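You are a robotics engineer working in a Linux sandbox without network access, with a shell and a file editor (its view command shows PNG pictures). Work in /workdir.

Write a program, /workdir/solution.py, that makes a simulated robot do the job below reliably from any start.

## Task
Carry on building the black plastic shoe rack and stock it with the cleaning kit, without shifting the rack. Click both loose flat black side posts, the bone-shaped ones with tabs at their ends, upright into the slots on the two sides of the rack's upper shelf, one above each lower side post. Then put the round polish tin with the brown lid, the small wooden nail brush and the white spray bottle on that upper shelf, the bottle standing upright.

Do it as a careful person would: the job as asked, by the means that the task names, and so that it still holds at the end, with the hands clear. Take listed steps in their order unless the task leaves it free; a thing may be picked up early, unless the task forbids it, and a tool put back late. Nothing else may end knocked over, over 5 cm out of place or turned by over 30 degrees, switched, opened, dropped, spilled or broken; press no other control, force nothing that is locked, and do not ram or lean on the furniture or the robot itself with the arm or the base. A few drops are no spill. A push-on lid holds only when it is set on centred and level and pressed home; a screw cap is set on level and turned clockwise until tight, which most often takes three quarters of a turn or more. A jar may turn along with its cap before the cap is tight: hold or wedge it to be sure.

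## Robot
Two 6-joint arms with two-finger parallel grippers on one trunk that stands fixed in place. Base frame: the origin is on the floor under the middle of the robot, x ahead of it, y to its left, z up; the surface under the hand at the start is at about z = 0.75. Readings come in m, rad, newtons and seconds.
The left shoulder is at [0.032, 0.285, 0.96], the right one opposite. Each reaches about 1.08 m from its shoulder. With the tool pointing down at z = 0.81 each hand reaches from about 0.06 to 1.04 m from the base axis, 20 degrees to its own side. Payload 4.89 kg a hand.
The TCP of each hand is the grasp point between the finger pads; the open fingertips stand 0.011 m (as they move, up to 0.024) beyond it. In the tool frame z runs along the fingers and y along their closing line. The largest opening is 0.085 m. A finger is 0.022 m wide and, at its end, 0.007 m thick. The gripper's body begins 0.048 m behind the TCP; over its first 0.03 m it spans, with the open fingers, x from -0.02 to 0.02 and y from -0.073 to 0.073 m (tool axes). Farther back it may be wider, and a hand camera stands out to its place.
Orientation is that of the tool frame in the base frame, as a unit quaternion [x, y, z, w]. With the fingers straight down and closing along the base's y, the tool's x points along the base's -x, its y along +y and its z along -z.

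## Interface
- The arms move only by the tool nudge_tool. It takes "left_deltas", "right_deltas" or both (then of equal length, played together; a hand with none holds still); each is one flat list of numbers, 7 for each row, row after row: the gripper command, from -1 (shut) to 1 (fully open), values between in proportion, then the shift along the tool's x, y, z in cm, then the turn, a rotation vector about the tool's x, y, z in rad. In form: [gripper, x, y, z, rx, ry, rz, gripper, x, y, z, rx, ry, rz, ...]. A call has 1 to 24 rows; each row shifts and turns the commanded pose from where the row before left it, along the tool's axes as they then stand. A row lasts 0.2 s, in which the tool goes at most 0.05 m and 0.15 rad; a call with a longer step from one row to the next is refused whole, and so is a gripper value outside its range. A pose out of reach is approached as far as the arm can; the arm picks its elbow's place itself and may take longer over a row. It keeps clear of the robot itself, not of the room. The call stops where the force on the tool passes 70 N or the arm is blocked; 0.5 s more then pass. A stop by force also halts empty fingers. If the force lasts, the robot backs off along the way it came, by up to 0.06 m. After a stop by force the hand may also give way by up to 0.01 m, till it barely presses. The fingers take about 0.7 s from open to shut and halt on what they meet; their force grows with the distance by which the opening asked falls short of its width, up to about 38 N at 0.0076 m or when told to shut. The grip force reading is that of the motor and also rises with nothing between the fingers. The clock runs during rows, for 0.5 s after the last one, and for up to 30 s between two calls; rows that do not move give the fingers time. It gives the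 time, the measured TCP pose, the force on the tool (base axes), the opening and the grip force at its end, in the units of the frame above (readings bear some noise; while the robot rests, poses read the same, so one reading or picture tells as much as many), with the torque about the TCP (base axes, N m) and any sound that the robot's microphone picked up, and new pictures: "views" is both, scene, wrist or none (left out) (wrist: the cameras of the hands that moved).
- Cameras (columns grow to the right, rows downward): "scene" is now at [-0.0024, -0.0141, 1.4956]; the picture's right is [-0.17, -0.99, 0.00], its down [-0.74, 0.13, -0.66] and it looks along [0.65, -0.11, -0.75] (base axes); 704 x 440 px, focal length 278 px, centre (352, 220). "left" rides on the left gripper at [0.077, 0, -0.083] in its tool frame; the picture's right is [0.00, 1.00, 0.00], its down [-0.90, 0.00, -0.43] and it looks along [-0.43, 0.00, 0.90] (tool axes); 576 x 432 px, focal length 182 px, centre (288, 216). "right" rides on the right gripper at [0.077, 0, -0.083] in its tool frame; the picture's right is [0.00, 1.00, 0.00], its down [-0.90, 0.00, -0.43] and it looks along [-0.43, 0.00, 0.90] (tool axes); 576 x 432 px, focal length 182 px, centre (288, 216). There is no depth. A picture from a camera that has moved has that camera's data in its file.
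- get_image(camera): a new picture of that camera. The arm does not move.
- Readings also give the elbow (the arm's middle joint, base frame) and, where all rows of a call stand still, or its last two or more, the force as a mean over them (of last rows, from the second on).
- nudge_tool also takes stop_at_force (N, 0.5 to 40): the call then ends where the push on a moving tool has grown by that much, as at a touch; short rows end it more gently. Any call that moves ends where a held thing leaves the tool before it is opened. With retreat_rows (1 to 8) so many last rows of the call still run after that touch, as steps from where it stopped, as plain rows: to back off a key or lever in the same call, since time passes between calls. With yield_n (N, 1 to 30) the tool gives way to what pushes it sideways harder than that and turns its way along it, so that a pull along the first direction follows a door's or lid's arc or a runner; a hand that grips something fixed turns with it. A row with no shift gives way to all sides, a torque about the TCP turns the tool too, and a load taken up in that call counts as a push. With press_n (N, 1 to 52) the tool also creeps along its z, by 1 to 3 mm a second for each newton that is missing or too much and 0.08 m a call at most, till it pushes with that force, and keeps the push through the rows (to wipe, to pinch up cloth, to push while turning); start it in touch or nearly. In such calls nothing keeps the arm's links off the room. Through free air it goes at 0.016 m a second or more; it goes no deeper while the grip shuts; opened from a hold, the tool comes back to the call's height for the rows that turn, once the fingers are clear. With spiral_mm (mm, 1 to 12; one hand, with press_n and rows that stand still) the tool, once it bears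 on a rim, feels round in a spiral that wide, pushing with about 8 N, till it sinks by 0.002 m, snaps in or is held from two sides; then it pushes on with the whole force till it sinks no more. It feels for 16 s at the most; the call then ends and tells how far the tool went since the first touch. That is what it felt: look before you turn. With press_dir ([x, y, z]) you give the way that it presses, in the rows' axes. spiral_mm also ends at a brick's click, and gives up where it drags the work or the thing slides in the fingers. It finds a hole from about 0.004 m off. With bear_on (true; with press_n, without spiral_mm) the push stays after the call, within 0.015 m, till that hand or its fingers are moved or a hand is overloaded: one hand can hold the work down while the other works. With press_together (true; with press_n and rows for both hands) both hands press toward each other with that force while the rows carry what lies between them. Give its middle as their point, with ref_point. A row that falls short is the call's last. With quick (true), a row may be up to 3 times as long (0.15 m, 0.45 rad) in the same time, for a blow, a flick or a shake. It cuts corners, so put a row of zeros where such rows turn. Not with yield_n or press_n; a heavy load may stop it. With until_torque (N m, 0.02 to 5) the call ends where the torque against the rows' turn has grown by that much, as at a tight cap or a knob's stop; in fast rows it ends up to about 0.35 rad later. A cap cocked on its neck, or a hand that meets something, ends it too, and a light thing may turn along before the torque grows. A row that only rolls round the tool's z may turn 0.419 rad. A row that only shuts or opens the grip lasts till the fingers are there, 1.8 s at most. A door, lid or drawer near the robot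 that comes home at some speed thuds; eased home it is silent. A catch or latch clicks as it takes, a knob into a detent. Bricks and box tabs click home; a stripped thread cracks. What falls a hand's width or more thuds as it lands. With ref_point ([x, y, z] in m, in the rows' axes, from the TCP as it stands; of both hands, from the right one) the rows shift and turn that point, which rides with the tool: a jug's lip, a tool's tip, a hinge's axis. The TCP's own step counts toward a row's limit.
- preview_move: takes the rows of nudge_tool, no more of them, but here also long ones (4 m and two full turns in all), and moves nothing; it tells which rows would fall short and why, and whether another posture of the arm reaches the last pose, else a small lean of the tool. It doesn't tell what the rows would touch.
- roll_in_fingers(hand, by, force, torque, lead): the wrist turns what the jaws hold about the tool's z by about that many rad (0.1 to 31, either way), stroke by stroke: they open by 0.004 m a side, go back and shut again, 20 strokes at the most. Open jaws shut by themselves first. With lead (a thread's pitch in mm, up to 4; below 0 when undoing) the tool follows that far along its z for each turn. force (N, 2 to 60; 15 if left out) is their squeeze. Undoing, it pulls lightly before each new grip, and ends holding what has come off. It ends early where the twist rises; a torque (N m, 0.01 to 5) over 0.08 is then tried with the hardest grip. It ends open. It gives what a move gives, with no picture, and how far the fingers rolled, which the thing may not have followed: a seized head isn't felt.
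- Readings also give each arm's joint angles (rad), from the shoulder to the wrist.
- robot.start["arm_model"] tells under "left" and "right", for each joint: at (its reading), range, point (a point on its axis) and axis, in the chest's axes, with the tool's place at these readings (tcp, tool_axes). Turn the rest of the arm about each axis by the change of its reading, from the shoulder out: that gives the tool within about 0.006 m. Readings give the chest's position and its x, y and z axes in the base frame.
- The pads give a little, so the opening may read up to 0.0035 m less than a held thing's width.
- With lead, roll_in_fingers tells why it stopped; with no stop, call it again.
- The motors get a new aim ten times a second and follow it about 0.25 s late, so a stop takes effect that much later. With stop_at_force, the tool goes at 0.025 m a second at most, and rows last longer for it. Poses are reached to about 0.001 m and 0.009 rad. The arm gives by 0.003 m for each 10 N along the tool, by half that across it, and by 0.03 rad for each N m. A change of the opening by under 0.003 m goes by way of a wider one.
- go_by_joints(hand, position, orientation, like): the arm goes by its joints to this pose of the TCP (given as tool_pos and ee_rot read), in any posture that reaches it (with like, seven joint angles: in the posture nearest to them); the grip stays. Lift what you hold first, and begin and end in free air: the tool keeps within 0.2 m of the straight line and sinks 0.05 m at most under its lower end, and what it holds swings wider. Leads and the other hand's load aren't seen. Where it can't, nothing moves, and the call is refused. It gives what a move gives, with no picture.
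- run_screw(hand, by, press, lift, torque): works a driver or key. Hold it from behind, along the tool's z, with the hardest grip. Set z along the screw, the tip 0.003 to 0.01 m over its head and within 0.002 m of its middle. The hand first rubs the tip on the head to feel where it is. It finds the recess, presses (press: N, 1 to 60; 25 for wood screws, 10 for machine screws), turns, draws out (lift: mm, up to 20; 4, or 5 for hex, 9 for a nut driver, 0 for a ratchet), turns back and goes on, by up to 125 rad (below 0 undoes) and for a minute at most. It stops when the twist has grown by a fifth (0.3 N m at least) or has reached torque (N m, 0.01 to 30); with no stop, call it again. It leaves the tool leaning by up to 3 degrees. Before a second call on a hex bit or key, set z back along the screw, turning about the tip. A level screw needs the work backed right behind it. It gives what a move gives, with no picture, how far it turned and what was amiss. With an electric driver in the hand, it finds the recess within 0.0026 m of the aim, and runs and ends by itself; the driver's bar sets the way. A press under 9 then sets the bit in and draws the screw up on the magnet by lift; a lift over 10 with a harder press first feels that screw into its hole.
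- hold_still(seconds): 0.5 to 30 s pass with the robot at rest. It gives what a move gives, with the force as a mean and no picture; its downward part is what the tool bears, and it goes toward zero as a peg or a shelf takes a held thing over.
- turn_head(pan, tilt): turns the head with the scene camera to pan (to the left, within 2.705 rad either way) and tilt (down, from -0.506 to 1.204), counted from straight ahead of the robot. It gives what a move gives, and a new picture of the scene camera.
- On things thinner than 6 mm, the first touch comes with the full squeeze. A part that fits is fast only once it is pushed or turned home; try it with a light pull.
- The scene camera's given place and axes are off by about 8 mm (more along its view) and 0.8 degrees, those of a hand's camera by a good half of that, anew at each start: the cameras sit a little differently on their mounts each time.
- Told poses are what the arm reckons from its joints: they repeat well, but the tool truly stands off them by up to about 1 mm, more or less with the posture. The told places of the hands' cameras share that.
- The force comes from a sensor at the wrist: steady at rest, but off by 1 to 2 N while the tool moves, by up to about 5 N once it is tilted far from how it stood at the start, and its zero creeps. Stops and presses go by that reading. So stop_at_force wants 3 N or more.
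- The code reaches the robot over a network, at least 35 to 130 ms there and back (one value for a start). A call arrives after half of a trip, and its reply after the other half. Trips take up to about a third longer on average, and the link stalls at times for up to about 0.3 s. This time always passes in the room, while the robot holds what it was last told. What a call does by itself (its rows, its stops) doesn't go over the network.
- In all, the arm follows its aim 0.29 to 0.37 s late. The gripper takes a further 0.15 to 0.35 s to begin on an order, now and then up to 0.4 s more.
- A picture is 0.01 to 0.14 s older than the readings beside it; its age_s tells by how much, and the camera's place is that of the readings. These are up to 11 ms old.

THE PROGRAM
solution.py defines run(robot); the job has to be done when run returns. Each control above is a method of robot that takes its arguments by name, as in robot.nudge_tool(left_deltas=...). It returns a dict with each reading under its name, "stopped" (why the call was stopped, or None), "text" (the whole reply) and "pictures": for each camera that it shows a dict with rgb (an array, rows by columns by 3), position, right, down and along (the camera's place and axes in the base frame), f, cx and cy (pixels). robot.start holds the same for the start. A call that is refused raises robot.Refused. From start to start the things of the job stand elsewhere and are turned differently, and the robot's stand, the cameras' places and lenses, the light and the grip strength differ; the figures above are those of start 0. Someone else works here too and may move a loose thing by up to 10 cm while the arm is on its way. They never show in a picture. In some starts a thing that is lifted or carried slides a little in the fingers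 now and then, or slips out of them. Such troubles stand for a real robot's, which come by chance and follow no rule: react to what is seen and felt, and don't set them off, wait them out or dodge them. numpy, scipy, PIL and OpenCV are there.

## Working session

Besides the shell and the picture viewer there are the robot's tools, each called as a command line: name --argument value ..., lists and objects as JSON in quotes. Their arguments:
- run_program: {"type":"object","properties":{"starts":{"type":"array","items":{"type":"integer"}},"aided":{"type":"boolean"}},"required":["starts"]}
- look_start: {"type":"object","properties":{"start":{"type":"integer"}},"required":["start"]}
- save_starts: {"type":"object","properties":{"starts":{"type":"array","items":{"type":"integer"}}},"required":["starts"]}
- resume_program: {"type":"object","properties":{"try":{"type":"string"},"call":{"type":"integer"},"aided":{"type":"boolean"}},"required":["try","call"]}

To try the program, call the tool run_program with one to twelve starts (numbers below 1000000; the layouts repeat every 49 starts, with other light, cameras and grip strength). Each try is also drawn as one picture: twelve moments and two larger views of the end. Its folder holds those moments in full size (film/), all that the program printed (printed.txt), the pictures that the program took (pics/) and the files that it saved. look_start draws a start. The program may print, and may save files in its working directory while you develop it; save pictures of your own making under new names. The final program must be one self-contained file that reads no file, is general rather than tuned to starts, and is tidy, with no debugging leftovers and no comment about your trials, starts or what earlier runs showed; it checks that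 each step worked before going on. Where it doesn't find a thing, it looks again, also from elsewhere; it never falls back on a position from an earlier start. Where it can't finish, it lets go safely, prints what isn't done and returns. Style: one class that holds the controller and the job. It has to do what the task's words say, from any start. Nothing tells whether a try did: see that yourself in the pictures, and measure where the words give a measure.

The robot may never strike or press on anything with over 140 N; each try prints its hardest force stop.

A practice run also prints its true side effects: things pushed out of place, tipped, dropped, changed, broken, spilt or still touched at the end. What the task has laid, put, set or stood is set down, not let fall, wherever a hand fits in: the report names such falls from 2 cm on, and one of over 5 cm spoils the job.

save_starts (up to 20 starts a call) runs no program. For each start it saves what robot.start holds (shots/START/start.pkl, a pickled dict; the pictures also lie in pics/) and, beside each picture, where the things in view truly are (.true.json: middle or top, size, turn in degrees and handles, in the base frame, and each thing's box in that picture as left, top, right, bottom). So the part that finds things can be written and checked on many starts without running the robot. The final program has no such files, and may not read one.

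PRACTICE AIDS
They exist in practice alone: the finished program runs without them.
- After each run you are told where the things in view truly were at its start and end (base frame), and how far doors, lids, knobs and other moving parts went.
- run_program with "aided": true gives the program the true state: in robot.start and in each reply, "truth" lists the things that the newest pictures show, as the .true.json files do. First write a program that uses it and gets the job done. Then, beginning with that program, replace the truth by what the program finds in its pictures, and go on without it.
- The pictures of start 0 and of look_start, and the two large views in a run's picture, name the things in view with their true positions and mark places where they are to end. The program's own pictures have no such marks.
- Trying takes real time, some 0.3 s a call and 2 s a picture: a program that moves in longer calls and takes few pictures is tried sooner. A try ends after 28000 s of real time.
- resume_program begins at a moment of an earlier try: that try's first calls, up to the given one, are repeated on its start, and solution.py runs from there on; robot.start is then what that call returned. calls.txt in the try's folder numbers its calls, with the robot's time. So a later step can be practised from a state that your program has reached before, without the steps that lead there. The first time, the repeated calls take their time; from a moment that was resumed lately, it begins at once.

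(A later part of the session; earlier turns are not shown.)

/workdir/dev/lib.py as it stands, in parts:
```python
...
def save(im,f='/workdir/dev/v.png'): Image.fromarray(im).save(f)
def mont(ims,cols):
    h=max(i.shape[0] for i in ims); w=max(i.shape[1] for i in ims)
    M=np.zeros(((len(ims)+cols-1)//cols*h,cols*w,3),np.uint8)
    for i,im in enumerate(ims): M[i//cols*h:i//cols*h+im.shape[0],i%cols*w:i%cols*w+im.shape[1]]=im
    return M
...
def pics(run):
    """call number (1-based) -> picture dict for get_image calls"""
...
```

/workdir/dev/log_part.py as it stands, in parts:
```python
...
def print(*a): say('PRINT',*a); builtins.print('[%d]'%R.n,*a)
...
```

```bash
cd /workdir; cat dev/src/d_vision.py
```

```text
# ---------------------------------------------------------------- pictures

def make_view(picture, error=np.eye(4)):
    """A picture with its camera's pose, corrected by how the camera truly sits on its mount."""
    told = np.eye(4)
    told[:3] = np.column_stack([picture[k] for k in ("right", "down", "along", "position")])
    told = pose(told[:3, 3], rotvec(told))
    rgb = np.asarray(picture["rgb"], np.float32)
    some = rgb[::4, ::4].reshape(-1, 3)
    bright = some[np.argsort(some.sum(1))[int(0.8 * len(some)):int(0.95 * len(some))]]
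    rgb = rgb * 220 / np.maximum(bright.mean(0), 1)
    return dict(rgb=rgb, grey=rgb.mean(2), camera=told @ error, tool=told @ inverse(CAMERA_MOUNT),
                focal=picture["f"], centre=np.array([picture["cx"], picture["cy"]]) - 0.5,
                hidden=np.zeros(rgb.shape[:2], np.uint8))


def tint(view, hue):
    """An image that is dark where the picture has a hue; for no hue, where it is dark."""
    if hue is None:
        return view["grey"]
    red, green, blue = np.moveaxis(view["rgb"], 2, 0)
    off = np.degrees(np.arctan2(green - blue, red - green)) - hue
    return 220 - 1.4 * np.hypot(green - blue, red - green) * np.exp(-(off / 20) ** 2)


def project(view, points):
    local = apply(inverse(view["camera"]), points)
    return view["centre"] + view["focal"] * local[..., :2] / np.maximum(local[..., 2:], 0.005)


def rays(view, pixels):
    flat = (np.asarray(pixels, float) - view["centre"]) / view["focal"]
    ahead = np.concatenate([flat, np.ones_like(flat[..., :1])], -1) @ view["camera"][:3, :3].T
    return ahead / np.linalg.norm(ahead, axis=-1, keepdims=True)


def sample(image, pixels, outside=0):
    pixels = np.asarray(pixels, np.float32)
    return cv2.remap(image, pixels[..., 0], pixels[..., 1], cv2.INTER_LINEAR,
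                     borderMode=cv2.BORDER_CONSTANT, borderValue=(outside,) * 3)


def in_sight(view, pixels):
    return sample(view["hidden"], np.atleast_3d(pixels).reshape(len(pixels), -1, 2), 255).reshape(pixels.shape[:-1]) < 128


def hide_balls(view, balls):
    """Marks the parts of the picture that some balls cover."""
    rows, columns = view["hidden"].shape
    centres = balls[:, :3] - view["camera"][:3, 3]
    tangents = np.sum(centres ** 2, 1) - balls[:, 3] ** 2
    ahead = rays(view, np.stack(np.meshgrid(np.arange(1.5, columns, 4), np.arange(1.5, rows, 4)), -1))
    covered = (ahead @ centres[tangents > 0].T > np.sqrt(tangents[tangents > 0])).any(2)
    view["hidden"] |= cv2.resize(np.uint8(255 * covered), (columns, rows), interpolation=cv2.INTER_NEAREST)


def cover(view, frame, parts):
    """A mask of the pixels that a shape covers."""
    mask = np.zeros_like(view["hidden"])
    for part in parts:
        hull = cv2.convexHull(np.int32(16 * np.clip(project(view, apply(frame, part)), -5000, 5000)))
        cv2.fillConvexPoly(mask, hull, 255, cv2.LINE_8, 4)
    return mask


def edge_points(view, frame, edges, spacing=2.0):
    """Points along some edges of a model, with the picture direction that points out of it."""
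    ends = project(view, apply(frame, edges))
    run = ends[:, 1] - ends[:, 0]
    length = np.linalg.norm(run, axis=1) + 1e-9
    counts = np.clip(np.round(length / spacing + 0.2), 0, 80).astype(int)
    which = np.repeat(np.arange(len(edges)), counts)
    share = ((np.arange(len(which)) - np.repeat(np.cumsum(counts) - counts, counts) + 0.5) / counts[which])[:, None]
    points = edges[which, 0] * (1 - share) + edges[which, 1] * share
    return points, (run[:, ::-1] * [1, -1] / length[:, None])[which]


def outline(view, frame, shape):
    """Points on the silhouette of a shape, or on an array of edges, and their outward directions."""
    if not isinstance(shape, list):
        return edge_points(view, frame, shape)
    edges, hulls = [], []
    for part in shape:
        pixels = project(view, apply(frame, part))
        order = cv2.convexHull(pixels.astype(np.float32), clockwise=False, returnPoints=False)[:, 0]
        edges.append(np.stack([part[order], part[np.roll(order, -1)]], 1))
        hulls.append(pixels[order])
    points, normals = edge_points(view, frame, np.concatenate(edges))
    probes = project(view, apply(frame, points)) + 0.6 * normals
    free = np.ones(len(points), bool)
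    for hull in hulls:
        outward = (np.roll(hull, -1, 0) - hull)[:, ::-1] * [1, -1]
        free &= (probes @ outward.T - np.sum(hull * outward, 1) > 0).any(1)
    return points[free], normals[free]


def rise_across(image, pixels, normals, signed, gap):
    """How much brighter an image is just outside some points than just inside."""
    rise = sample(image, pixels + gap * normals) - sample(image, pixels - gap * normals)
    return (rise if signed else np.abs(rise)).reshape(*pixels.shape[:-1], -1).mean(-1)


def scan(view, image, shape, frame, moves, signed=True, gap=1.5, strong=40):
    """Tries a shape at many poses near a frame; returns the one with the most edge along its outline."""
    points, normals = outline(view, frame, shape)
    if len(points) < 8:
        return frame, 0.0
    points, normals = points[::len(points) // 120 + 1], normals[::len(points) // 120 + 1]
    frames = frame @ moves
    pixels = project(view, np.einsum("nij,kj->nki", frames[:, :3, :3], points) + frames[:, None, :3, 3])
    rise = np.tanh(rise_across(image, pixels, normals, signed, gap) / strong)
    scores = np.mean(rise * in_sight(view, pixels), 1)
    return frames[scores.argmax()], float(scores.max())


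def find_edges(image, pixels, normals, reach, signed):
    """For each point the offset of the best edge along its normal, and that edge's strength."""
    steps = np.arange(-reach, reach + 0.1, 0.5)
    normals = normals[:, None]
    line = pixels[:, None] + steps[:, None] * normals
    rise = sum(rise_across(image, line + k * normals[..., ::-1] * [1, -1], normals, signed, 0.5)
               for k in (-0.7, 0, 0.7)) / 3
    peaks = (rise[:, 1:-1] >= rise[:, :-2]) & (rise[:, 1:-1] > rise[:, 2:])
    liking = peaks * np.sqrt(np.maximum(rise[:, 1:-1], 0)) * np.exp(-0.5 * (steps[1:-1] / reach) ** 2)
    at, rows = liking.argmax(1) + 1, np.arange(len(pixels))
    before, peak, after = (rise[rows, at + k] for k in (-1, 0, 1))
    offsets = steps[at] + 0.25 * (after - before) / np.maximum(2 * peak - before - after, 1e-3)
    return np.clip(offsets, -reach, reach), np.where(liking.max(1) > 0, peak, 0)


def fit(view, image, shape, frame, slack, reaches=(4, 3, 2, 2), signed=True, faint=5.0):
    """Moves a shape till its outline lies on the edges of an image.

    slack tells how far the pose may be off along and about the shape's own axes (mm, degrees).
    If signed, the thing is darker than its ground.  Returns the pose, the share of the outline
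    in sight that was found, and the share that is in sight.
    """
    scale = np.concatenate([np.divide(slack[:3], 1000), np.radians(slack[3:]), [0.3]])
    origin, amounts = frame, np.zeros(7)

    def moved(values):
        return origin @ pose(values[:3] * scale[:3], values[3:6] * scale[3:6])

    def misfit(values):
        return np.sum(project(view, apply(moved(values), points)) * normals, 1) + values[6] * scale[6] - targets

    for reach in reaches:
        points, normals = outline(view, frame, shape)
        pixels = project(view, apply(frame, points))
        seen = in_sight(view, pixels) if len(points) else []
        if np.sum(seen) < 8:
            return origin, 0.0, 0.0
        points, normals, pixels = points[seen], normals[seen], pixels[seen]
        offsets, strength = find_edges(image, pixels, normals, reach, signed)
        found = np.clip(strength / faint - 0.5, 0, 1)
        targets = np.sum(pixels * normals, 1) + offsets
        for spread in (reach, reach / 2, reach / 4):
            errors = misfit(amounts)
            slopes = np.column_stack([(misfit(amounts + 0.01 * e) - errors) / 0.01 for e in np.eye(7)])
            weights = found / (1 + (errors / spread) ** 2) ** 2 / max(spread, 0.5) ** 2
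            amounts = amounts - np.linalg.solve((slopes.T * weights) @ slopes + np.eye(7),
                                                (slopes.T * weights) @ errors + amounts)
        frame = moved(amounts)
    return frame, float(np.mean(found * (np.abs(misfit(amounts)) < 1.0))), float(np.mean(seen))


def mount_error(view):
    """How a hand's camera truly sits, from where it sees the open fingers; and how well they match."""
    edges = np.concatenate([FINGER_EDGES, (FINGER_EDGES * [1, -1, 1])[:, ::-1]])
    edges = apply(inverse(CAMERA_MOUNT), edges)
    across = np.arange(-10, 10.1, 1)
    frame, _ = scan(view, view["grey"], edges, view["camera"], move_grid(across, across, np.arange(-18, 19, 1.5)), gap=3)
    frame, found, _ = fit(view, view["grey"], edges, frame, (3, 3, 3, 0.8, 0.8, 0.8), (6, 4, 3, 2, 2), faint=8)
    return inverse(frame) @ view["camera"], found


def is_upright_sheet(shape):
    return np.ptp(shape[0][:, 1]) < 1e-6


def spot(view, image, look, level, centre, reach):
    """Places and headings at which a shape's plan stands out in a map of the picture, the likeliest first."""
    corners = np.vstack(look.shape)
    size = np.hypot(corners[:, 0], corners[:, 1]).max()
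    cell = max(0.003, size / 24)
    steps = np.arange(-reach - size, reach + size, cell)
    places = np.stack(np.meshgrid(centre[0] + steps, centre[1] + steps), -1)
    pixels = project(view, np.dstack([places, np.full(places.shape[:2], level + look.shape[0][:, 2].mean())]))
    depth = np.clip(220 - sample(image, pixels), 0, 130) * in_sight(view, pixels)
    half = int(size / cell) + 5
    scores = []
    for yaw in look.headings:
        plan = np.zeros((2 * half + 1,) * 2, np.float32)
        for part in look.shape:
            hull = cv2.convexHull(np.int32(16 * (apply(turn(z=yaw), part)[:, :2] / cell + half)))
            cv2.fillConvexPoly(plan, hull, 1, cv2.LINE_8, 4)
        if is_upright_sheet(look.shape):
            plan = cv2.dilate(plan, np.ones((7, 7)))
        window = cv2.dilate(plan, cv2.getStructuringElement(cv2.MORPH_ELLIPSE, (9, 9)))
        plan = window * (plan - plan.sum() / window.sum())
        mean, square = (cv2.filter2D(depth ** power, -1, window / window.sum()) for power in (1, 2))
        scores.append(cv2.filter2D(depth, -1, plan) / np.sqrt(np.sum(plan ** 2) * window.sum())
                      / np.sqrt(np.maximum(square - mean ** 2, 0) + 10 ** 2))
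    best = np.max(scores, 0)
    peaks = np.argwhere((best == cv2.dilate(best, np.ones((half, half)))) & (best > 0.2))
    return [shift(*places[i, j], level) @ turn(z=look.headings[np.argmax([s[i, j] for s in scores])])
            for i, j in sorted(peaks, key=lambda at: -best[tuple(at)])[:4]]


def settle(view, image, look, guess):
    """Fits a shape that rests on a level surface near a guess; returns what fit returns."""
    guesses = [guess @ turn(z=yaw) for yaw in look.doubt[1]]
    if is_upright_sheet(look.shape):
        face = shift(y=look.shape[0][0, 1])
        guesses = [guess @ face @ turn(z=yaw) @ inverse(face) for yaw in look.doubt[1]]
        guesses = [g for g in guesses if apply(inverse(g), view["camera"][:3, 3])[1] < -0.06] or guesses
    moves = move_grid(*[np.linspace(-look.doubt[0], look.doubt[0], 25)] * 2)
    guess, _ = max((scan(view, image, look.shape, g, moves) for g in guesses), key=second)
    return fit(view, image, look.shape, guess, (8, 8, 0, 0, 0, 8))


def roughness(view, mask):
    """How much fine texture a part of a picture has."""
    return np.median(np.abs(view["grey"] - cv2.GaussianBlur(view["grey"], (0, 0), 1.5))[mask > 0]) if mask.any() else 0.0


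def find(view, lie, level, centre, reach):
    """The things that lie in a certain way on a level around a point, each with how well it is seen."""
    look = LOOKS[lie]._replace(shape=laid(LOOKS[lie].rest, LOOKS[lie].shape))
    image = tint(view, look.hue)
    fits = [settle(view, image, look, guess) for guess in spot(view, image, look, level, centre, reach)]
    results = []
    for (place, found, seen), end in itertools.product(fits, (0, 180) if abs(look.rest[2, 2]) < 0.5 else [0]):
        place, hidden, odds = place @ turn(z=end), view["hidden"], look.odds
        if lie in ("upturned brush", "sideways brush"):
            bristles = cover(view, place @ look.rest, BRISTLES)
            hidden, odds = hidden | bristles, odds * min(roughness(view, bristles) / 4, 1.4)
            place, found, _ = fit(dict(view, hidden=hidden), image, look.shape, place, (8, 8, 0, 0, 0, 8))
        depth = 220 - image[(cover(view, place, look.shape) > 0) & (hidden == 0)]
        if found > 0.72 and seen > 0.5 and len(depth) > 40 and np.mean(depth > 12) > 0.6:
            evenness = depth.mean() / np.percentile(depth, 90)
            results.append((place @ look.rest, odds * found ** 3 * seen * len(depth) ** 0.25 * evenness ** 2))
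    return results


def head_shows(views, frame):
    """How much of the neck and head of a bottle in some pose shows in some pictures."""
    moves = move_grid(*[np.arange(-9, 10, 3)] * 2)
    return np.mean([max(scan(view, view["rgb"], BOTTLE[1:], frame @ turn(z=flip), moves, signed=False, strong=12)[1]
                        for flip in (0, 180)) for view in views])


def fit_bottle(view, frame):
    """Fits the bottle's silhouette near a pose, with the nozzle either way; returns what fit returns."""
    rest = LOOKS[lie_of("bottle", frame)].rest
    moves = move_grid(*[np.linspace(-24, 24, 31)] * 2)
    results = []
    for flip in (0, 180):
        shape = laid(rest @ turn(z=flip), BOTTLE)
        guess, _ = max((scan(view, view["rgb"], shape, frame @ inverse(rest) @ turn(z=yaw), moves, signed=False, strong=12)
                        for yaw in range(-15, 16, 5)), key=second)
        results.append(fit(view, view["rgb"], shape, guess, (5, 5, 0, 0, 0, 5), signed=False, faint=3))
    place, found, seen = max(results, key=second)
    return place @ rest, found, seen


def find_table(view):
    """The pose of the white table top, and how much of its outline shows."""
    image, steps = 255 - view["grey"], np.arange(-280, 281, 8)
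    guess, _ = scan(view, image, TABLE, shift(0.7, -0.1, TABLE_Z), move_grid(steps, steps), gap=3)
    frame, found, seen = fit(view, image, TABLE, guess, (10, 10, 0, 0, 0, 0))
    return frame, found * seen


def clear_places(views, table):
    """Places on the table with nothing but its white top around them."""
    places = np.stack(np.meshgrid(*[np.arange(low, high, 0.01) for low, high in table.T], TABLE_Z), -1)[:, :, 0]
    white = np.zeros(places.shape[:2], np.uint8)
    for view in views:
        pixels = project(view, places)
        rgb = sample(view["rgb"], pixels)
        white |= in_sight(view, pixels) & (rgb.min(2) > 150) & (np.ptp(rgb, axis=2) < 25)
    clear = cv2.erode(white, np.ones((19, 19)), borderType=cv2.BORDER_CONSTANT, borderValue=0)
    return places[::4, ::4, :2][clear[::4, ::4] > 0]
```

```bash
cd /workdir; cat dev/log_part.py dev/x4.py dev/exp.sh dev/ed.py dev/odd.py; cat dev/t37.py; ls runs | tail -40
```

```text
# ---- development only
import pickle, time
class Logged:
    def __init__(s, robot): s.r=robot; s.start=robot.start; s.Refused=robot.Refused; s.n=0; s.log=[]; s.truth={}; s.t=0
    def __getattr__(s, k):
        def call(**kw):
            r=getattr(s.r,k)(**kw); s.n+=1; s.t=r.get('time_s',s.t)
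            s.log.append((k,kw,{a:({c:{x:y for x,y in p.items() if x!='rgb'} for c,p in b.items()} if a=='pictures' and b else b) for a,b in r.items()}))
            for t in r.get('truth') or []:
                if 'centre' in t and k=='get_image': s.truth.setdefault(s.n,[]).append(t)
            heard=[l for l in r['text'].split('\n') if 'heard' in l or 'spiral' in l or 'since the first' in l]
            if r.get('stopped') or heard: say('   ! ',r.get('stopped'),*heard)
            return r
        return call
def mm(F): return '(%.1f %.1f %.1f | %.1f%s)'%(*(F[:3,3]*1000),heading(F),'' if F[2,2]>.99 else ' up %.2f %.2f %.2f'%tuple(F[2,:3]))
def six(a,b):
    D=inverse(a)@b; return np.round(np.concatenate([D[:3,3]*1000,np.degrees(rotvec(D))]),1).tolist()
import builtins
def say(*a):
    with open('trace.txt','a') as f: builtins.print('[%d %.0fs]'%(R.n,R.t),*a,file=f)
def print(*a): say('PRINT',*a); builtins.print('[%d]'%R.n,*a)
def wrap(name,after):
    f=getattr(ShoeRackJob,name)
    def g(self,*a,**k):
        old=(dict(self.things),dict(self.held)); r=f(self,*a,**k); after(self,old,r,*a); return r
    setattr(ShoeRackJob,name,g)
wrap('survey',lambda j,o,r,*a: say('survey',*[n+mm(F) for n,F in j.things.items() if n not in o[0] or distance(F,o[0][n])>0.008],'cal',[round(m[1],2) for m in j.mounts.values()]))
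wrap('look_closely',lambda j,o,r,h,n: say('close',n,mm(j.things[n]),six(o[0][n],j.things[n])))
wrap('choose_grasp',lambda j,o,r,n,*a: say('grasp',n,r and (r[0],r[2].lie,round(np.degrees(np.arccos(-(j.things[n]@r[1])[2,2]))),round(heading(r[1]@r[2].hold)))))
wrap('measure_post',lambda j,o,r,h,v,*a: say('inhand %.2f'%r,six(o[1][h][1],j.held[h][1]),'open %.4f'%j.opening(h)))
wrap('measure_slots',lambda j,o,r,h,v: say('slots %.2f'%r,six(o[0]['rack'],j.things['rack'])[:2]))
def pose_note(j,h):
    if h in j.held:
        n,hold,_=j.held[h]; F=j.tool(h)@hold
        return six(j.seat(n),F) if 'post' in n else mm(F)
    return ''
wrap('feel',lambda j,o,r,h,g,*a: say('feel',r,six(g,j.tool(h))[:3],pose_note(j,h)))
_let=ShoeRackJob.let_go
def let(j,h): say('let go',pose_note(j,h),'open %.4f'%j.opening(h),j.state[h+'_contact_force']); _let(j,h)
ShoeRackJob.let_go=let
_rb=fit_bottle
def fit_bottle(*a):
    r=_rb(*a); say('bottlefit %.2f %.2f'%r[1:]); return r
_fit=fit
def fit(*a,**k):
    r=_fit(*a,**k)
    if a[4]==(1,1,1,1,1,1): say('standing %.2f %.2f'%r[1:],six(a[3],r[0]))
    return r
def run(robot):
    global R
    R=Logged(robot); t=time.process_time()
    try: ShoeRackJob(R).run()
    finally:
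        pickle.dump((R.log,{k:v for k,v in robot.start.items() if k!='pictures'}),open('log.pkl','wb')); say('cpu %.0f'%(time.process_time()-t))
TRIES=14
_sd=ShoeRackJob.set_down; DROPS=collections.Counter(); FELL=set()
def sd(j,h,aside=False):
    name,hold,lie=j.held[h]
    if lie!=kind(name): FELL.add(name)
    if aside or name in FELL or DROPS[name]>=2 or name not in WHICH: return _sd(j,h,aside)
    DROPS[name]+=1; rng=RNG
    for k in range(300):
        site=j.clear_sites(name)[0][rng.integers(10)]
        tilt={'bottle':rng.uniform(25,50),'brush':rng.uniform(55,110),'tin':rng.uniform(100,120)}[name]
        axis=turn(y=tilt) if name=='tin' or (name=='bottle' and rng.random()<.4) else turn(x=tilt*rng.choice([-1,1]))
        if name=='bottle': axis=turn(x=rng.uniform(28,40)*rng.choice([-1,1])) if rng.random()<.6 else turn(y=rng.uniform(28,40)*rng.choice([-1,1]))
        F=site@shift(z=rng.uniform(.05,.1) if name=='bottle' else rng.uniform(.15,.3))@turn(z=rng.uniform(0,360))@axis
        G=F@inverse(hold)
        if j.clearance(h,G[None],.085,j.held[h])[0]>.02 and j.route(h,j.tool(h),G,j.opening(h),j.held[h]): break
    j.travel(h,G); j.set_grip(h,.085); say('DROP',name,mm(F)); j.held.pop(h); j.move(h,j.tool(h)@shift(z=-.05))
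    raise RuntimeError('emulated slip')
ShoeRackJob.set_down=sd
_po=ShoeRackJob.pass_over
def po(j,h):
    FELL.add(j.held[h].name); say('pass over',j.held[h].lie,'open %.4f'%j.opening(h)); r=_po(j,h); say('passed open %.4f'%j.opening(r)); return r
ShoeRackJob.pass_over=po
WHICH=('brush','bottle','tin')
_ci=ShoeRackJob.click_in
def ci(j,h):
    name,hold,lie=j.held[h]; rng=RNG
    if DROPS[name]: return _ci(j,h)
    DROPS[name]+=1
    for k in range(300):
        F=j.clear_sites(name)[0][rng.integers(10)]@shift(z=rng.uniform(.15,.25))@turn(z=rng.uniform(0,360))@turn(y=rng.uniform(90,110)); G=F@inverse(hold)
        if j.clearance(h,G[None],.085,j.held[h])[0]>.02 and j.route(h,j.tool(h),G,j.opening(h),j.held[h]): break
    j.travel(h,G); j.set_grip(h,.085); say('DROP',name,mm(F)); j.held.pop(h); j.move(h,j.tool(h)@shift(z=-.05))
    raise RuntimeError('emulated slip')
ShoeRackJob.click_in=ci
def run(robot):
    global R,RNG
    R=Logged(robot); j=ShoeRackJob(R); RNG=np.random.default_rng(int(abs(robot.start['left_tool_pos'][0]*1e4+robot.start['right_tool_pos'][1]*1e5)))
    try:
        global WHICH
        mode=int(RNG.integers(4)); say('MODE',mode); j.survey(['rack',*STEPS])
        if mode==0: globals()['STEPS']=POSTS
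        else: j.done+=[*POSTS,*(),] ; WHICH=[('tin','brush'),('bottle',),('brush','bottle')][mode-1]
        if mode==1: globals()['STEPS']=STEPS[:4]
        j.run()
    finally:
        pickle.dump((R.log,{k:v for k,v in robot.start.items() if k!='pictures'}),open('log.pkl','wb'))
# usage: exp.sh file  -> solution.py = sources + logger + experiment
cd /workdir/dev; cat src/[a-z]_*.py log_part.py $1 > /workdir/solution.py; python3 -m py_compile /workdir/solution.py
def sub(f,a,b):
    s=open('/workdir/dev/src/'+f).read(); assert s.count(a)==1,(f,a,s.count(a)); open('/workdir/dev/src/'+f,'w').write(s.replace(a,b))
def between(f,a,b,new):
    s=open('/workdir/dev/src/'+f).read(); i=s.index(a); j=s.index(b,i); open('/workdir/dev/src/'+f,'w').write(s[:i]+new+s[j:])
import sys,re,glob,ast
for d in sorted(glob.glob('/workdir/runs/%s_*'%sys.argv[1]),key=lambda d:(d.split('_')[0],int(re.findall(r'start(\d+)',d)[0]))):
    out=[]; first=True
    for l in open(d+'/trace.txt'):
        l=l.strip()
        if ' close ' in l:
            v=ast.literal_eval(l[l.rindex('['):])
            if max(abs(x) for x in v[:3])>12: out.append(l)
        elif ' survey ' in l:
            if not first and '(' in l: out.append(l.split(' cal')[0])
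            first=False
        elif 'PRINT' in l and 'both posts' not in l or 'thud' in l or 'None' in l and 'grasp' in l or 'DROP' in l: out.append(l.replace('; the commanded pose is now the measured one','')[:150])
        elif 'feel True' in l and '] [' in l: out.append(l)
    if out: print(d.split('/')[-1]); print('\n'.join('   '+o for o in out[:int(sys.argv[2]) if len(sys.argv)>2 else 14]))
from plan1 import *
print(run(0)); print(run(48))
j=job(48)
for n in POSTS: j.things[n]=j.seat(n)
j.things['tin']=j.things['rack']@shift(*SPOTS['tin'])
t=time.time(); h,T,st=j.choose_rake('brush'); print(h,j.things['brush'][:3,3],heading(j.things['brush']),T[:3,3],T[:3,2],T[:3,1],st[:3,3],j.clearance(h,T[None],.085,landing=True),j.table,time.time()-t)
for lie in ('upturned brush','sideways brush','upturned tin','flat bottle','sideways bottle'):
  for p in ((.65,.15,20),(.5,-.1,100),(.85,.33,-130)):
    j=job(0); n=kind(lie)
    for m in POSTS: j.things[m]=j.seat(m)
    for m in ('tin','brush')[:('tin','brush','bottle').index(n)]: j.things[m]=j.things['rack']@shift(*SPOTS[m])
    j.things[n]=shift(*p[:2],.75)@turn(z=p[2])@LOOKS[lie].rest; t=time.time()
    c=j.choose_grasp(n)
    if not c: print(lie,p,None); continue
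    h,G,load=c; j.held[h]=load; T=j.things.pop(n)@G
    if n=='bottle':
        F,m=j.choose_place(h,load,True); E=F@inverse(load.hold)
        print(lie,h,F[:3,3],F[2,2].round(2),round(m,3),E[:3,2],j.route(h,shift(z=LIFT)@T,shift(z=LIFT)@E,.08,load) is not None,'%.1fs'%(time.time()-t))
    else:
        g=max((turn(z=half) @ RELAYS[n] for half in (0, 180)), key=lambda g: distance(g, inverse(load.hold)))
        F=j.choose_meeting(h,g); A,B=F@inverse(load.hold),F@g
        gap=gap_to_balls(place_balls(A[None],hand_balls(.055 if n=='brush' else .085)),place_balls(B[None],hand_balls(GRIPS[n].opening))).min()
        r1=j.route(h,j.tool(h),A,.036,load); put(j,h,A); r2=j.route(OTHER[h],j.tool(OTHER[h]),B@shift(z=-.08),.085)
        print(lie,h,F[:3,3],A[:3,2],B[:3,2],'gap %.3f'%gap,r1 is not None,r2 is not None,'%.1fs'%(time.time()-t))
016_start11
016_start48
017_start48
018_start48
019_start0
019_start1
019_start10
019_start2
019_start4
019_start5
019_start6
019_start7
019_start8
019_start9
020_start16
020_start18
020_start19
020_start20
020_start22
020_start24
020_start25
020_start26
020_start27
020_start28
020_start29
020_start30
021_start1
021_start48
022_start31
022_start32
022_start33
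022_start34
022_start35
022_start36
022_start37
022_start38
022_start39
022_start40
022_start42
022_start43
```

```bash
cd /workdir; cat runs/022_start32/trace.txt | cut -c1-200 | head -90; cat dev/plan1.py
```

```text
[0 0s] MODE 1
[4 7s] survey rack(842.7 -127.4 915.0 | 1.8) tin(670.8 320.1 750.0 | 1.2) brush(902.0 132.2 750.0 | 39.2) bottle(429.4 -91.8 750.0 | -179.2) left post(489.2 193.9 752.6 | -20.6) right post(486.2 -365.
[6 7s] survey cal [0.72, 0.87]
[6 7s] grasp tin ('left', 'tin', 12, 0)
[8 24s] close tin (670.5 320.0 750.0 | 0.6) [-0.2, -0.2, 0.0, 0.0, 0.0, -0.7]
[11 30s] feel False [0.1, -0.1, -0.0] 
[13 35s] PRINT there is no free path for the left hand
[14 41s] feel False [0.1, -0.1, 0.1] (670.5 319.5 819.8 | 0.6)
[14 41s] PRINT there is no free path for the left hand
[15 47s] feel False [0.0, 0.1, -0.3] (670.4 319.6 850.1 | 0.6)
[18 60s]    !  stopped in row 22 (left hand): the force on the tool changed by as much as was asked; the commanded pose now lies on the row's line, as far along as the tool got
[18 60s] feel True [-3.4, -0.0, -12.0] (769.4 -172.5 915.4 | -58.3)
[18 60s] let go (769.4 -172.5 915.4 | -58.3) open 0.0777 [-0.2, 1.1, 0.7]
[22 65s] close tin (769.7 -171.9 915.0 | -0.2) [0.6, 0.5, 0.0, 0.0, 0.0, 58.0]
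[25 71s] survey cal [0.77, 0.87]
[25 71s] grasp brush ('left', 'brush', 20, 180)
[28 85s] close brush (902.7 132.3 750.0 | 40.1) [0.3, -2.0, 0.0, 0.0, 0.0, -0.7]
[31 92s] feel False [0.1, -0.1, -0.7] 
[36 108s]    !  None heard: thud
[36 108s] DROP brush (742.0 129.1 978.7 | -48.1 up 0.00 0.89 0.46)
[37 110s] PRINT emulated slip
[42 117s] survey brush(899.8 357.9 767.2 | 145.9 up 0.00 1.00 0.00) cal [0.77, 0.87]
[42 117s] grasp brush None
[42 117s] grasp brush None
[45 142s] close brush (897.6 356.4 767.2 | 145.9 up 0.00 1.00 0.00) [1.0, 0.0, -2.5, 0.0, -0.0, -0.0]
[46 144s]    !  stopped in row 3 (left hand): the force on the tool changed by as much as was asked; the commanded pose now lies on the row's line, as far along as the tool got
[46 144s] feel True [0.0, -0.3, -73.2] 
[51 154s] survey cal [0.81, 0.87]
[51 154s] grasp brush None
[51 154s] grasp brush None
[54 180s] close brush (897.7 356.3 767.2 | 145.7 up 0.00 1.00 0.00) [1.0, 0.0, -2.3, 0.0, -0.3, -0.0]
[55 183s]    !  stopped in row 3 (left hand): the force on the tool changed by as much as was asked; the commanded pose now lies on the row's line, as far along as the tool got
[55 183s] feel True [0.1, -0.7, -73.0] 
[60 193s] survey cal [0.81, 0.87]
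[60 193s] grasp brush None
[60 193s] grasp brush None
[63 218s] close brush (897.5 356.4 767.2 | 146.1 up 0.00 1.00 0.00) [1.3, 0.0, -2.2, 0.0, 0.3, 0.0]
[64 221s]    !  stopped in row 3 (left hand): the force on the tool changed by as much as was asked; the commanded pose now lies on the row's line, as far along as the tool got
[64 221s] feel True [-0.5, -2.8, -73.5] 
[69 231s] survey cal [0.81, 0.87]
[69 231s] grasp brush None
[69 231s] grasp brush None
[72 256s] close brush (897.5 356.6 767.2 | 145.7 up 0.00 1.00 0.00) [1.0, 0.0, -2.1, 0.0, 0.1, 0.0]
[73 259s]    !  stopped in row 4 (left hand): the force on the tool changed by as much as was asked; the commanded pose now lies on the row's line, as far along as the tool got
[73 259s] feel True [0.4, -1.9, -72.3] 
[78 269s] survey cal [0.81, 0.87]
[78 269s] grasp brush None
[78 269s] grasp brush None
[81 294s] close brush (897.0 356.2 767.2 | 145.8 up 0.00 1.00 0.00) [1.9, 0.0, -2.8, 0.0, 0.6, 0.0]
[82 297s]    !  stopped in row 4 (left hand): the force on the tool changed by as much as was asked; the commanded pose now lies on the row's line, as far along as the tool got
[82 297s] feel True [2.4, -1.4, -71.2] 
[87 308s] survey cal [0.84, 0.87]
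[87 308s] grasp brush None
[87 308s] grasp brush None
[90 332s] close brush (897.6 356.6 767.2 | 145.7 up 0.00 1.00 0.00) [1.3, 0.0, -1.8, 0.0, 0.1, 0.0]
[91 335s]    !  stopped in row 4 (left hand): the force on the tool changed by as much as was asked; the commanded pose now lies on the row's line, as far along as the tool got
[91 335s] feel True [-0.5, -1.4, -72.2] 
[96 346s] survey cal [0.84, 0.87]
[96 346s] grasp brush None
[96 346s] grasp brush None
[99 370s] close brush (897.4 356.2 767.2 | 145.9 up 0.00 1.00 0.00) [0.9, 0.0, -2.5, 0.0, 0.5, 0.0]
[100 372s]    !  stopped in row 4 (left hand): the force on the tool changed by as much as was asked; the commanded pose now lies on the row's line, as far along as the tool got
[100 372s] feel True [1.1, -0.4, -70.9] 
[105 383s] survey cal [0.84, 0.87]
[105 383s] grasp brush None
[105 383s] grasp brush None
[108 408s] close brush (897.7 356.3 767.2 | 145.8 up 0.00 1.00 0.00) [0.8, 0.0, -1.9, 0.0, 0.5, 0.0]
[109 410s]    !  stopped in row 4 (left hand): the force on the tool changed by as much as was asked; the commanded pose now lies on the row's line, as far along as the tool got
[109 410s] feel True [0.5, -2.0, -72.2] 
[114 421s] survey cal [0.84, 0.87]
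[114 421s] grasp brush None
[114 421s] grasp brush None
[117 445s] close brush (897.2 356.4 767.2 | 145.9 up 0.00 1.00 0.00) [3.3, 0.0, -2.7, 0.0, 1.1, 0.0]
[118 447s]    !  stopped in row 5 (left hand): the force on the tool changed by as much as was asked; the commanded pose now lies on the row's line, as far along as the tool got
[118 447s] feel True [3.4, -1.1, -69.4] 
[123 458s] survey cal [0.84, 0.87]
[123 458s] grasp brush None
[123 458s] grasp brush None
[126 483s] close brush (897.3 356.6 767.2 | 145.7 up 0.00 1.00 0.00) [2.5, 0.0, -1.9, 0.0, 0.4, 0.0]
[127 486s]    !  stopped in row 4 (left hand): the force on the tool changed by as much as was asked; the commanded pose now lies on the row's line, as far along as the tool got
[127 486s] feel True [2.2, -0.1, -70.4] 
[132 496s] survey cal [0.85, 0.87]
[132 496s] grasp brush None
[132 496s] grasp brush None
[135 521s] close brush (897.4 356.2 767.2 | 145.9 up 0.00 1.00 0.00) [2.0, 0.0, -1.7, 0.0, 0.0, 0.0]
[136 523s]    !  stopped in row 5 (left hand): the force on the tool changed by as much as was asked; the commanded pose now lies on the row's line, as far along as the tool got
[136 523s] feel True [2.2, -2.1, -71.3] 
[141 534s] survey cal [0.85, 0.87]
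[141 534s] grasp brush None
[141 534s] grasp brush None
from lib import *
import time
LAY=L('lay.pkl')
class R: start={}
def job(s,**over):
    l=dict(LAY[s],**over); o=l['off']; j=ShoeRackJob(R()); j.state={}
    for h in HANDS: put(j,h,vantage(h,*VANTAGES[0]))
    j.table=np.array([[.34,-.8],[1.04,.42]])+o
    j.things={'rack':shift(.842+o[0],-.127+o[1],.915)@turn(z=1.66),'left post':shift(.489+o[0],.193+o[1],.7526)@turn(z=-21),'right post':shift(.487+o[0],-.365+o[1],.7526)@turn(z=13),
      'tin':shift(.67+o[0],.32+o[1],.75),'brush':shift(*l['brush'][:2],.75)@turn(z=l['brush'][2]),'bottle':shift(*l['bottle'][:2],.75)@turn(z=l['bottle'][2])@shift(.0087)}
    g=np.stack(np.meshgrid(np.arange(.45,.95,.04),np.arange(-.4,.32,.04)),-1).reshape(-1,2)+o
    j.free=np.array([p for p in g if all(np.linalg.norm(p-F[:2,3])>(.24 if n=='rack' else .15) for n,F in j.things.items() if 'post' not in n)])
    return j
def put(j,h,T): j.state.update({h+'_tool_pos':T[:3,3],h+'_ee_rot':Rotation.from_matrix(T[:3,:3]).as_quat(),h+'_opening':.085})
def seat(j,h): return j.things['rack']@SLOT_PLACE[h]@shift(z=POST_SHOULDER)@turn(z=90*SIDE[h])@turn(y=90)
def lean(G): return round(np.degrees(np.arctan2(-G[2,0],-G[2,2])))
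def run(s,**over):
    j=job(s,**over); out=[]; worst=[]
    for n in ('left post','right post','tin','brush','bottle'):
        c=j.choose_grasp(n)
        if c is None:
            out.append('FAIL '+n); worst.append(-1)
            if 'post' in n: j.things[n]=j.seat(n)
            continue
        h,G,load=c; hold=load.hold; g=j.pick_room(h,n,(j.things[n]@G)[None])[0]
        F,m=j.choose_place(h,load); j.things[n]=F; q=inverse(j.things['rack'])@F
        c=j.clearance(h,(F@inverse(hold))[None],GRIPS[kind(n)].release,load,landing=True)[0]; worst.append(c)
        out.append(f'{g*1e3:.0f}/{c*1e3:.0f}' if 'post' in n else f"{h[0]} L{lean(G)} t{heading(G@hold):.0f} {g*1e3:.0f}/{c*1e3:.0f} ({q[0,3]*1e3:.0f},{q[1,3]*1e3:.0f},{heading(q):.0f})")
    return out,worst
if __name__=='__main__':
  for sp in eval(sys.argv[1]):
    SPOTS.update(zip(('tin','brush','bottle'),np.array(sp)/1000)); W=[]
    for s in eval(sys.argv[2]):
        t=time.time(); out,w=run(s); W.append(w)
        if len(sys.argv)>3: print(s,*out,f'{time.time()-t:.1f}s',sep=' |')
    W=np.array(W)*1000; print(sp,'min',W.min(0).round(),'median',np.median(W,0).round(),'fails',(W<0).sum(0))
```

```bash
cd /workdir; for s in 36 37; do echo == $s; cat runs/022_start$s/trace.txt | cut -c1-200 | head -70; done
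```

```text
== 36
[0 0s] MODE 1
[4 7s] survey rack(890.4 -30.8 915.0 | 1.8) tin(720.1 419.2 750.0 | -0.0) brush(851.9 388.5 750.0 | 71.3) bottle(596.7 -111.9 750.0 | -90.7) left post(538.9 292.4 752.6 | -20.4) right post(536.1 -267.
[6 7s] survey cal [0.67, 0.86]
[6 7s] grasp tin ('left', 'tin', 12, 0)
[8 24s] close tin (719.6 420.1 750.0 | 0.3) [-0.5, 0.8, 0.0, 0.0, 0.0, 0.2]
[11 30s] feel False [-0.1, 0.4, -0.8] 
[13 34s] PRINT there is no free path for the left hand
[14 41s] feel False [0.2, -0.2, 0.1] (719.2 420.3 820.2 | 0.4)
[14 41s] PRINT there is no free path for the left hand
[15 46s] feel False [-0.3, -1.1, -0.1] (719.4 419.2 850.4 | 0.4)
[18 58s]    !  stopped in row 23 (left hand): the force on the tool changed by as much as was asked; the commanded pose now lies on the row's line, as far along as the tool got
[18 58s] feel True [-4.0, 0.5, -12.2] (818.1 -74.6 915.8 | 2.0)
[18 58s] let go (818.1 -74.6 915.8 | 2.0) open 0.0776 [0.1, -0.5, 1.3]
[22 64s] close tin (818.7 -74.6 915.0 | -0.6) [1.9, 0.5, 0.0, 0.0, 0.0, -2.4]
[25 69s] survey cal [0.93, 0.87]
[25 69s] grasp brush ('left', 'brush', 12, 0)
[27 82s] close brush (851.8 388.7 750.0 | 71.2) [-0.1, 0.5, 0.0, 0.0, 0.0, 1.3]
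[30 89s] feel False [0.1, 0.3, -0.3] 
[31 91s] PRINT the brush is not in the fingers
[33 96s] feel False [0.1, 0.0, -0.2] 
[37 103s] survey brush(801.0 343.3 750.0 | 71.0) cal [0.93, 0.87]
[37 103s] grasp brush ('left', 'brush', 12, 0)
[39 118s] close brush (799.5 343.1 750.0 | 71.1) [-0.7, 1.4, 0.0, 0.0, 0.0, 0.1]
[42 125s] feel False [0.4, 0.9, -0.1] 
[46 138s]    !  None heard: thud
[46 138s] DROP brush (992.5 226.9 1017.0 | 89.4 up 0.00 -0.84 0.55)
[47 140s] PRINT emulated slip
[53 150s] survey brush(1022.3 238.1 784.4 | 87.5 up 0.00 0.00 -1.00) cal [0.93, 0.87]
[53 150s] grasp brush None
[53 150s] grasp brush None
[55 172s] close brush (1017.5 239.5 784.4 | 87.1 up 0.00 0.00 -1.00) [1.2, -4.9, 0.0, 0.0, -0.0, 0.3]
[56 177s] feel False [0.2, -0.6, -1.4] 
[57 182s] feel False [0.5, -1.0, -0.5] 
[61 189s] survey brush(1011.7 183.4 784.4 | 108.6 up 0.00 0.00 -1.00) cal [0.93, 0.87]
[61 189s] grasp brush ('left', 'upturned brush', 32, 0)
[63 202s] close brush (1005.4 186.4 784.4 | 106.2 up 0.00 0.00 -1.00) [4.9, -5.0, 0.0, 0.0, -0.0, 2.4]
[66 209s] feel False [-0.2, -0.0, 0.2] 
[68 213s] pass over upturned brush open 0.0359
[76 242s] feel False [-0.3, -0.7, 0.7] 
[77 244s] let go (512.9 38.6 1151.2 | 82.3 up 0.42 -0.67 0.61) open 0.0359 [-1.6, 2.2, -2.1]
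[81 255s] passed open 0.0355
[84 269s]    !  stopped in row 24 (right hand): the force on the tool changed by as much as was asked; the commanded pose now lies on the row's line, as far along as the tool got
[84 269s] feel True [-4.2, -0.7, -10.4] (877.6 13.1 914.2 | 16.6)
[84 269s] let go (877.6 13.1 914.2 | 16.6) open 0.0355 [-0.6, -1.5, 0.8]
[88 275s] close brush (876.7 12.0 915.0 | 16.6) [-0.8, -1.6, 0.0, 0.0, 0.0, -0.2]
[91 280s] survey cal [0.93, 0.87]
[91 280s] PRINT both posts are clicked in and the kit is on the shelf
== 37
[0 0s] MODE 1
[4 7s] survey rack(839.7 -79.6 915.0 | 1.9) tin(670.1 369.0 750.0 | -0.4) brush(986.7 187.6 750.0 | 124.1) bottle(555.0 -126.3 750.0 | -59.3) left post(489.1 242.4 752.6 | -20.5) right post(486.7 -315
[6 7s] survey cal [0.69, 0.89]
[6 7s] grasp tin ('left', 'tin', 12, 0)
[8 24s] close tin (670.2 369.9 750.0 | 2.9) [0.0, 0.9, 0.0, 0.0, 0.0, 2.7]
[11 30s] feel False [-0.2, -0.2, 0.2] 
[13 34s] PRINT there is no free path for the left hand
[14 40s] feel False [-0.2, 0.1, -0.1] (670.8 369.8 819.9 | 3.0)
[14 40s] PRINT there is no free path for the left hand
[15 46s] feel False [-0.2, -0.1, 0.1] (671.1 369.7 849.8 | 3.0)
[18 58s]    !  stopped in row 23 (left hand): the force on the tool changed by as much as was asked; the commanded pose now lies on the row's line, as far along as the tool got
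[18 58s] feel True [-2.0, 0.1, -11.9] (765.6 -123.9 915.1 | 1.7)
[18 58s] let go (765.6 -123.9 915.1 | 1.7) open 0.0776 [-1.0, -0.1, 0.0]
[22 63s] close tin (765.8 -123.8 915.0 | -1.9) [-0.3, 0.2, 0.0, 0.0, 0.0, -3.7]
[25 69s] survey cal [0.95, 0.89]
[25 69s] grasp brush ('left', 'brush', 20, 0)
[28 85s] close brush (983.9 189.5 750.0 | 122.3) [1.3, 1.8, 0.0, 0.0, 0.0, -0.8]
[31 91s] feel False [0.2, -0.2, -0.3] 
[32 93s] PRINT the brush is not in the fingers
[34 98s] feel False [0.2, 0.2, -0.2] 
[39 108s] survey brush(937.2 136.4 750.0 | 124.0) cal [0.98, 0.9]
[39 108s] grasp brush ('left', 'brush', 12, 180)
[41 123s] close brush (935.5 137.6 750.0 | 123.7) [1.9, 0.7, 0.0, 0.0, 0.0, -0.3]
[44 129s] feel False [0.1, 0.2, -0.4] 
[48 141s] PRINT the left hand did not get through
[49 144s] feel False [0.1, 0.5, 0.0] (750.2 217.6 994.9 | -1.6 up 0.00 0.95 0.31)
[53 160s]    !  None heard: thud
[53 160s] DROP brush (782.7 176.8 981.1 | 166.1 up 0.00 0.97 0.26)
[55 162s] feel False [-2.4, -0.9, 13.0] 
[55 162s] PRINT the left hand did not get through
[61 176s] survey brush(888.6 314.5 767.2 | 92.1 up 0.00 1.00 0.00) cal [0.98, 0.9]
[61 176s] grasp brush ('left', 'sideways brush', 8, 0)
[64 192s] close brush (886.9 314.4 767.2 | 92.7 up 0.00 1.00 0.00) [-0.1, 0.0, -1.7, 0.0, 0.6, 0.0]
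[67 199s] feel False [-1.0, -0.4, 0.4] 
[69 203s] pass over sideways brush open 0.0340
[77 233s] feel False [-0.0, 0.3, -0.4] 
[78 235s] let go (464.8 38.4 1148.2 | -95.0 up 0.26 0.81 0.52) open 0.0340 [3.5, 1.7, 1.6]
[82 246s] passed open 0.0356
[86 264s]    !  stopped in row 23 (right hand): the force on the tool changed by as much as was asked; the commanded pose now lies on the row's line, as far along as the tool got
[86 264s] feel True [-4.8, 0.1, -11.1] (826.8 -35.7 915.2 | 122.0)
[86 264s] let go (826.8 -35.7 915.2 | 122.0) open 0.0356 [0.7, -1.8, 0.8]
[90 270s] close brush (827.8 -37.2 915.0 | 122.3) [-2.6, -0.1, 0.0, 0.0, 0.0, 0.5]
[93 276s] survey cal [0.98, 0.9]
[93 276s] PRINT both posts are clicked in and the kit is on the shelf
```

```bash
cd /workdir; ls runs/022_start32 runs/022_start32/film runs/022_start32/pics | head -60; cat dev/lib.py; python3 - <<'E'
import pickle
log,st=pickle.load(open('/workdir/runs/022_start32/log.pkl','rb'))
for i in range(42,48):
    k,kw,r=log[i]; print(i+1,k,r['left_tool_pos'],r['left_ee_rot'],r['left_contact_force'],r['left_wrist_torque'],r['left_joint angles'],r['stopped'])
E
```

```text
runs/022_start32:
calls.txt
film
film.png
log.pkl
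pics
printed.txt
solution.py
trace.txt

runs/022_start32/film:
00_0s.png
01_24s.png
02_47s.png
03_65s.png
04_92s.png
05_117s.png
06_191s.png
07_254s.png
08_308s.png
09_405s.png
10_518s.png
11_610s.png

runs/022_start32/pics:
000_left.json
000_left.png
000_right.json
000_right.png
000_scene.json
000_scene.png
004_left.json
004_left.png
005_right.json
005_right.png
006_left.json
006_left.png
008_right.json
008_right.png
011_left.json
011_left.png
031_left.json
031_left.png
034_left.json
034_left.png
035_right.json
035_right.png
039_left.json
039_left.png
056_left.json
056_left.png
057_right.json
057_right.png
061_left.json
061_left.png
067_left.json
067_left.png
068_right.json
068_right.png
072_left.json
import glob,pickle,os,sys
from PIL import Image
def load_src(*names):
    return ''.join(open('/workdir/dev/src/'+n).read() for n in names)
PARTS=[os.path.basename(f) for f in sorted(glob.glob('/workdir/dev/src/[a-z]_*.py'))]
exec(compile(load_src(*PARTS),'sol','exec'))
np.set_printoptions(precision=3,suppress=True,linewidth=170)
def L(f): return pickle.load(open(f,'rb'))
def datasets(): return {int(f.split('start')[1].split('/')[0]):L(f) for f in sorted(glob.glob('/workdir/runs/01[12]_start*/data.pkl'))}
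def save(im,f='/workdir/dev/v.png'): Image.fromarray(im).save(f)
def mont(ims,cols):
    h=max(i.shape[0] for i in ims); w=max(i.shape[1] for i in ims)
    M=np.zeros(((len(ims)+cols-1)//cols*h,cols*w,3),np.uint8)
    for i,im in enumerate(ims): M[i//cols*h:i//cols*h+im.shape[0],i%cols*w:i%cols*w+im.shape[1]]=im
    return M
def draw(view,items,S=2,crop=None,g=0.7,text='',size=None):
    """items: list of (frame,shape,colour)"""
    im=(255*(np.clip(view['rgb'],0,255)/255)**g).astype(np.uint8)
    pts=[]
    for fr,sh,col in items:
        p,n=(outline if isinstance(sh,list) else edge_points)(view,fr,sh); pts.append((project(view,apply(fr,p)),col))
    if crop=='auto':
        a=np.vstack([p for p,_ in pts]); c=(a.min(0)+a.max(0))/2; r=np.ptp(a,axis=0).max()/2*1.15+5
        crop=[int(c[0]-r),int(c[1]-r),int(c[0]-r)+int(2*r),int(c[1]-r)+int(2*r)]
    if crop is None: crop=[0,0,im.shape[1],im.shape[0]]
    if size: S=size/(crop[2]-crop[0])
    M=np.array([[S,0,(0.5-crop[0])*S-0.5],[0,S,(0.5-crop[1])*S-0.5]])
    im=cv2.warpAffine(im,M,(int(round((crop[2]-crop[0])*S)),int(round((crop[3]-crop[1])*S))),flags=cv2.INTER_CUBIC)
    for p,col in pts:
        for u in p@M[:,:2].T+M[:,2]:
            if np.abs(u).max()<1e4: cv2.circle(im,(int(round(u[0])),int(round(u[1]))),1 if S>2.5 else 0,col,-1)
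    cv2.putText(im,text,(3,14),0,0.45,(255,0,0),1)
    return im
def rectify(view,frame,w,h,res,g=0.7):
    u=(np.arange(w)-w/2+0.5)*res; v=-(np.arange(h)-h/2+0.5)*res
    X=np.stack([*np.meshgrid(u,v),np.zeros((h,w))],-1); uv=project(view,apply(frame,X)).astype(np.float32)
    im=cv2.remap(view['rgb'],uv[...,0],uv[...,1],cv2.INTER_CUBIC)
    return (255*(np.clip(im,0,255)/255)**g).astype(np.uint8)
def grid(im,res,step=0.01):
    im=im.copy(); h,w=im.shape[:2]; ov=im.copy(); n=step/res
    for k in range(-40,41):
        x=int(round(w/2+k*n-0.5)); y=int(round(h/2-k*n-0.5)); c=(0,255,0) if k==0 else (255,0,0)
        if 0<=x<w: cv2.line(ov,(x,0),(x,h),c,1); cv2.putText(im,str(int(round(k*step*1000))),(x+2,12),0,0.4,(255,255,0),1)
        if 0<=y<h: cv2.line(ov,(0,y),(w,y),c,1); cv2.putText(im,str(int(round(k*step*1000))),(2,y-2),0,0.4,(255,255,0),1)
    return cv2.addWeighted(im,0.75,ov,0.25,0)
def d6(a,b):
    D=inverse(a)@b; return np.concatenate([D[:3,3]*1000,np.degrees(rotvec(D))])
import json
def pics(run):
    """call number (1-based) -> picture dict for get_image calls"""
    log,st=L(run+'/log.pkl'); files=sorted(f for f in glob.glob(run+'/pics/*.png') if not os.path.basename(f).startswith('000'))
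    out={}; i=0
    for n,(k,kw,r) in enumerate(log,1):
        for c,p in (r.get('pictures') or {}).items():
            f=files[i]; i+=1; assert c in f,(f,c)
            out[n]=dict(p,rgb=np.array(Image.open(f).convert('RGB')),file=f,hand=c)
    return log,out
43 nudge_tool [0.8192, 0.3066, 0.9101] [0.736, -0.676, -0.035, -0.025] [-0.6, 0.3, 0.5] [-0.06, -0.11, -0.01] [0.0, 0.75, 0.0, 1.126, 1.857, 1.653, 1.656] None
44 nudge_tool [0.9198, 0.362, 0.8439] [0.924, -0.384, -0.001, 0.002] [-1.0, 0.8, -0.7] [-0.12, -0.14, 0.0] [-0.089, 1.051, 0.0, 0.737, 1.785, 1.567, 2.265] NoneTraceback (most recent call last):
  File "<stdin>", line 4, in <module>
KeyError: 'left_tool_pos'
```

```bash
cd /workdir; python3 - <<'E'
import pickle,sys
sys.path.insert(0,'dev')
from lib import *
log,P=pics('/workdir/runs/022_start32')
for i in range(42,48):
    k,kw,r=log[i]
    if k!='get_image': print(i+1,k,r['left_tool_pos'],r['left_ee_rot'],r['left_contact_force'],r['left_wrist_torque'],r['left_joint angles'],r['stopped'])
save(mont([P[45]['rgb'],np.array(Image.open('runs/022_start32/film/06_191s.png').convert('RGB')),np.array(Image.open('runs/022_start32/film/07_254s.png').convert('RGB')),P[41]['rgb'] if 41 in P else P[40]['rgb']],2))
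E
```

```text
43 nudge_tool [0.8192, 0.3066, 0.9101] [0.736, -0.676, -0.035, -0.025] [-0.6, 0.3, 0.5] [-0.06, -0.11, -0.01] [0.0, 0.75, 0.0, 1.126, 1.857, 1.653, 1.656] None
44 nudge_tool [0.9198, 0.362, 0.8439] [0.924, -0.384, -0.001, 0.002] [-1.0, 0.8, -0.7] [-0.12, -0.14, 0.0] [-0.089, 1.051, 0.0, 0.737, 1.785, 1.567, 2.265] None
46 nudge_tool [0.9195, 0.3613, 0.8392] [0.923, -0.384, 0.0, 0.001] [-0.1, -0.4, 0.3] [0.06, -0.01, -0.02] [-0.089, 1.054, 0.0, 0.744, 1.796, 1.569, 2.265] stopped in row 3 (left hand): the force on the tool changed by as much as was asked; the commanded pose now lies on the row's line, as far along as the tool got
47 nudge_tool [0.9204, 0.362, 0.9191] [0.924, -0.384, -0.001, 0.002] [0.0, 0.1, -0.2] [-0.01, -0.01, -0.02] [-0.089, 1.016, 0.0, 0.613, 1.627, 1.569, 2.265] None
48 nudge_tool [0.5435, 0.4021, 1.1287] [0.084, 0.984, -0.014, 0.158] [0.7, 0.3, 0.1] [-0.02, 0.11, -0.01] [-0.321, -0.236, 0.0, 1.916, 1.963, 1.424, -0.469] None
```

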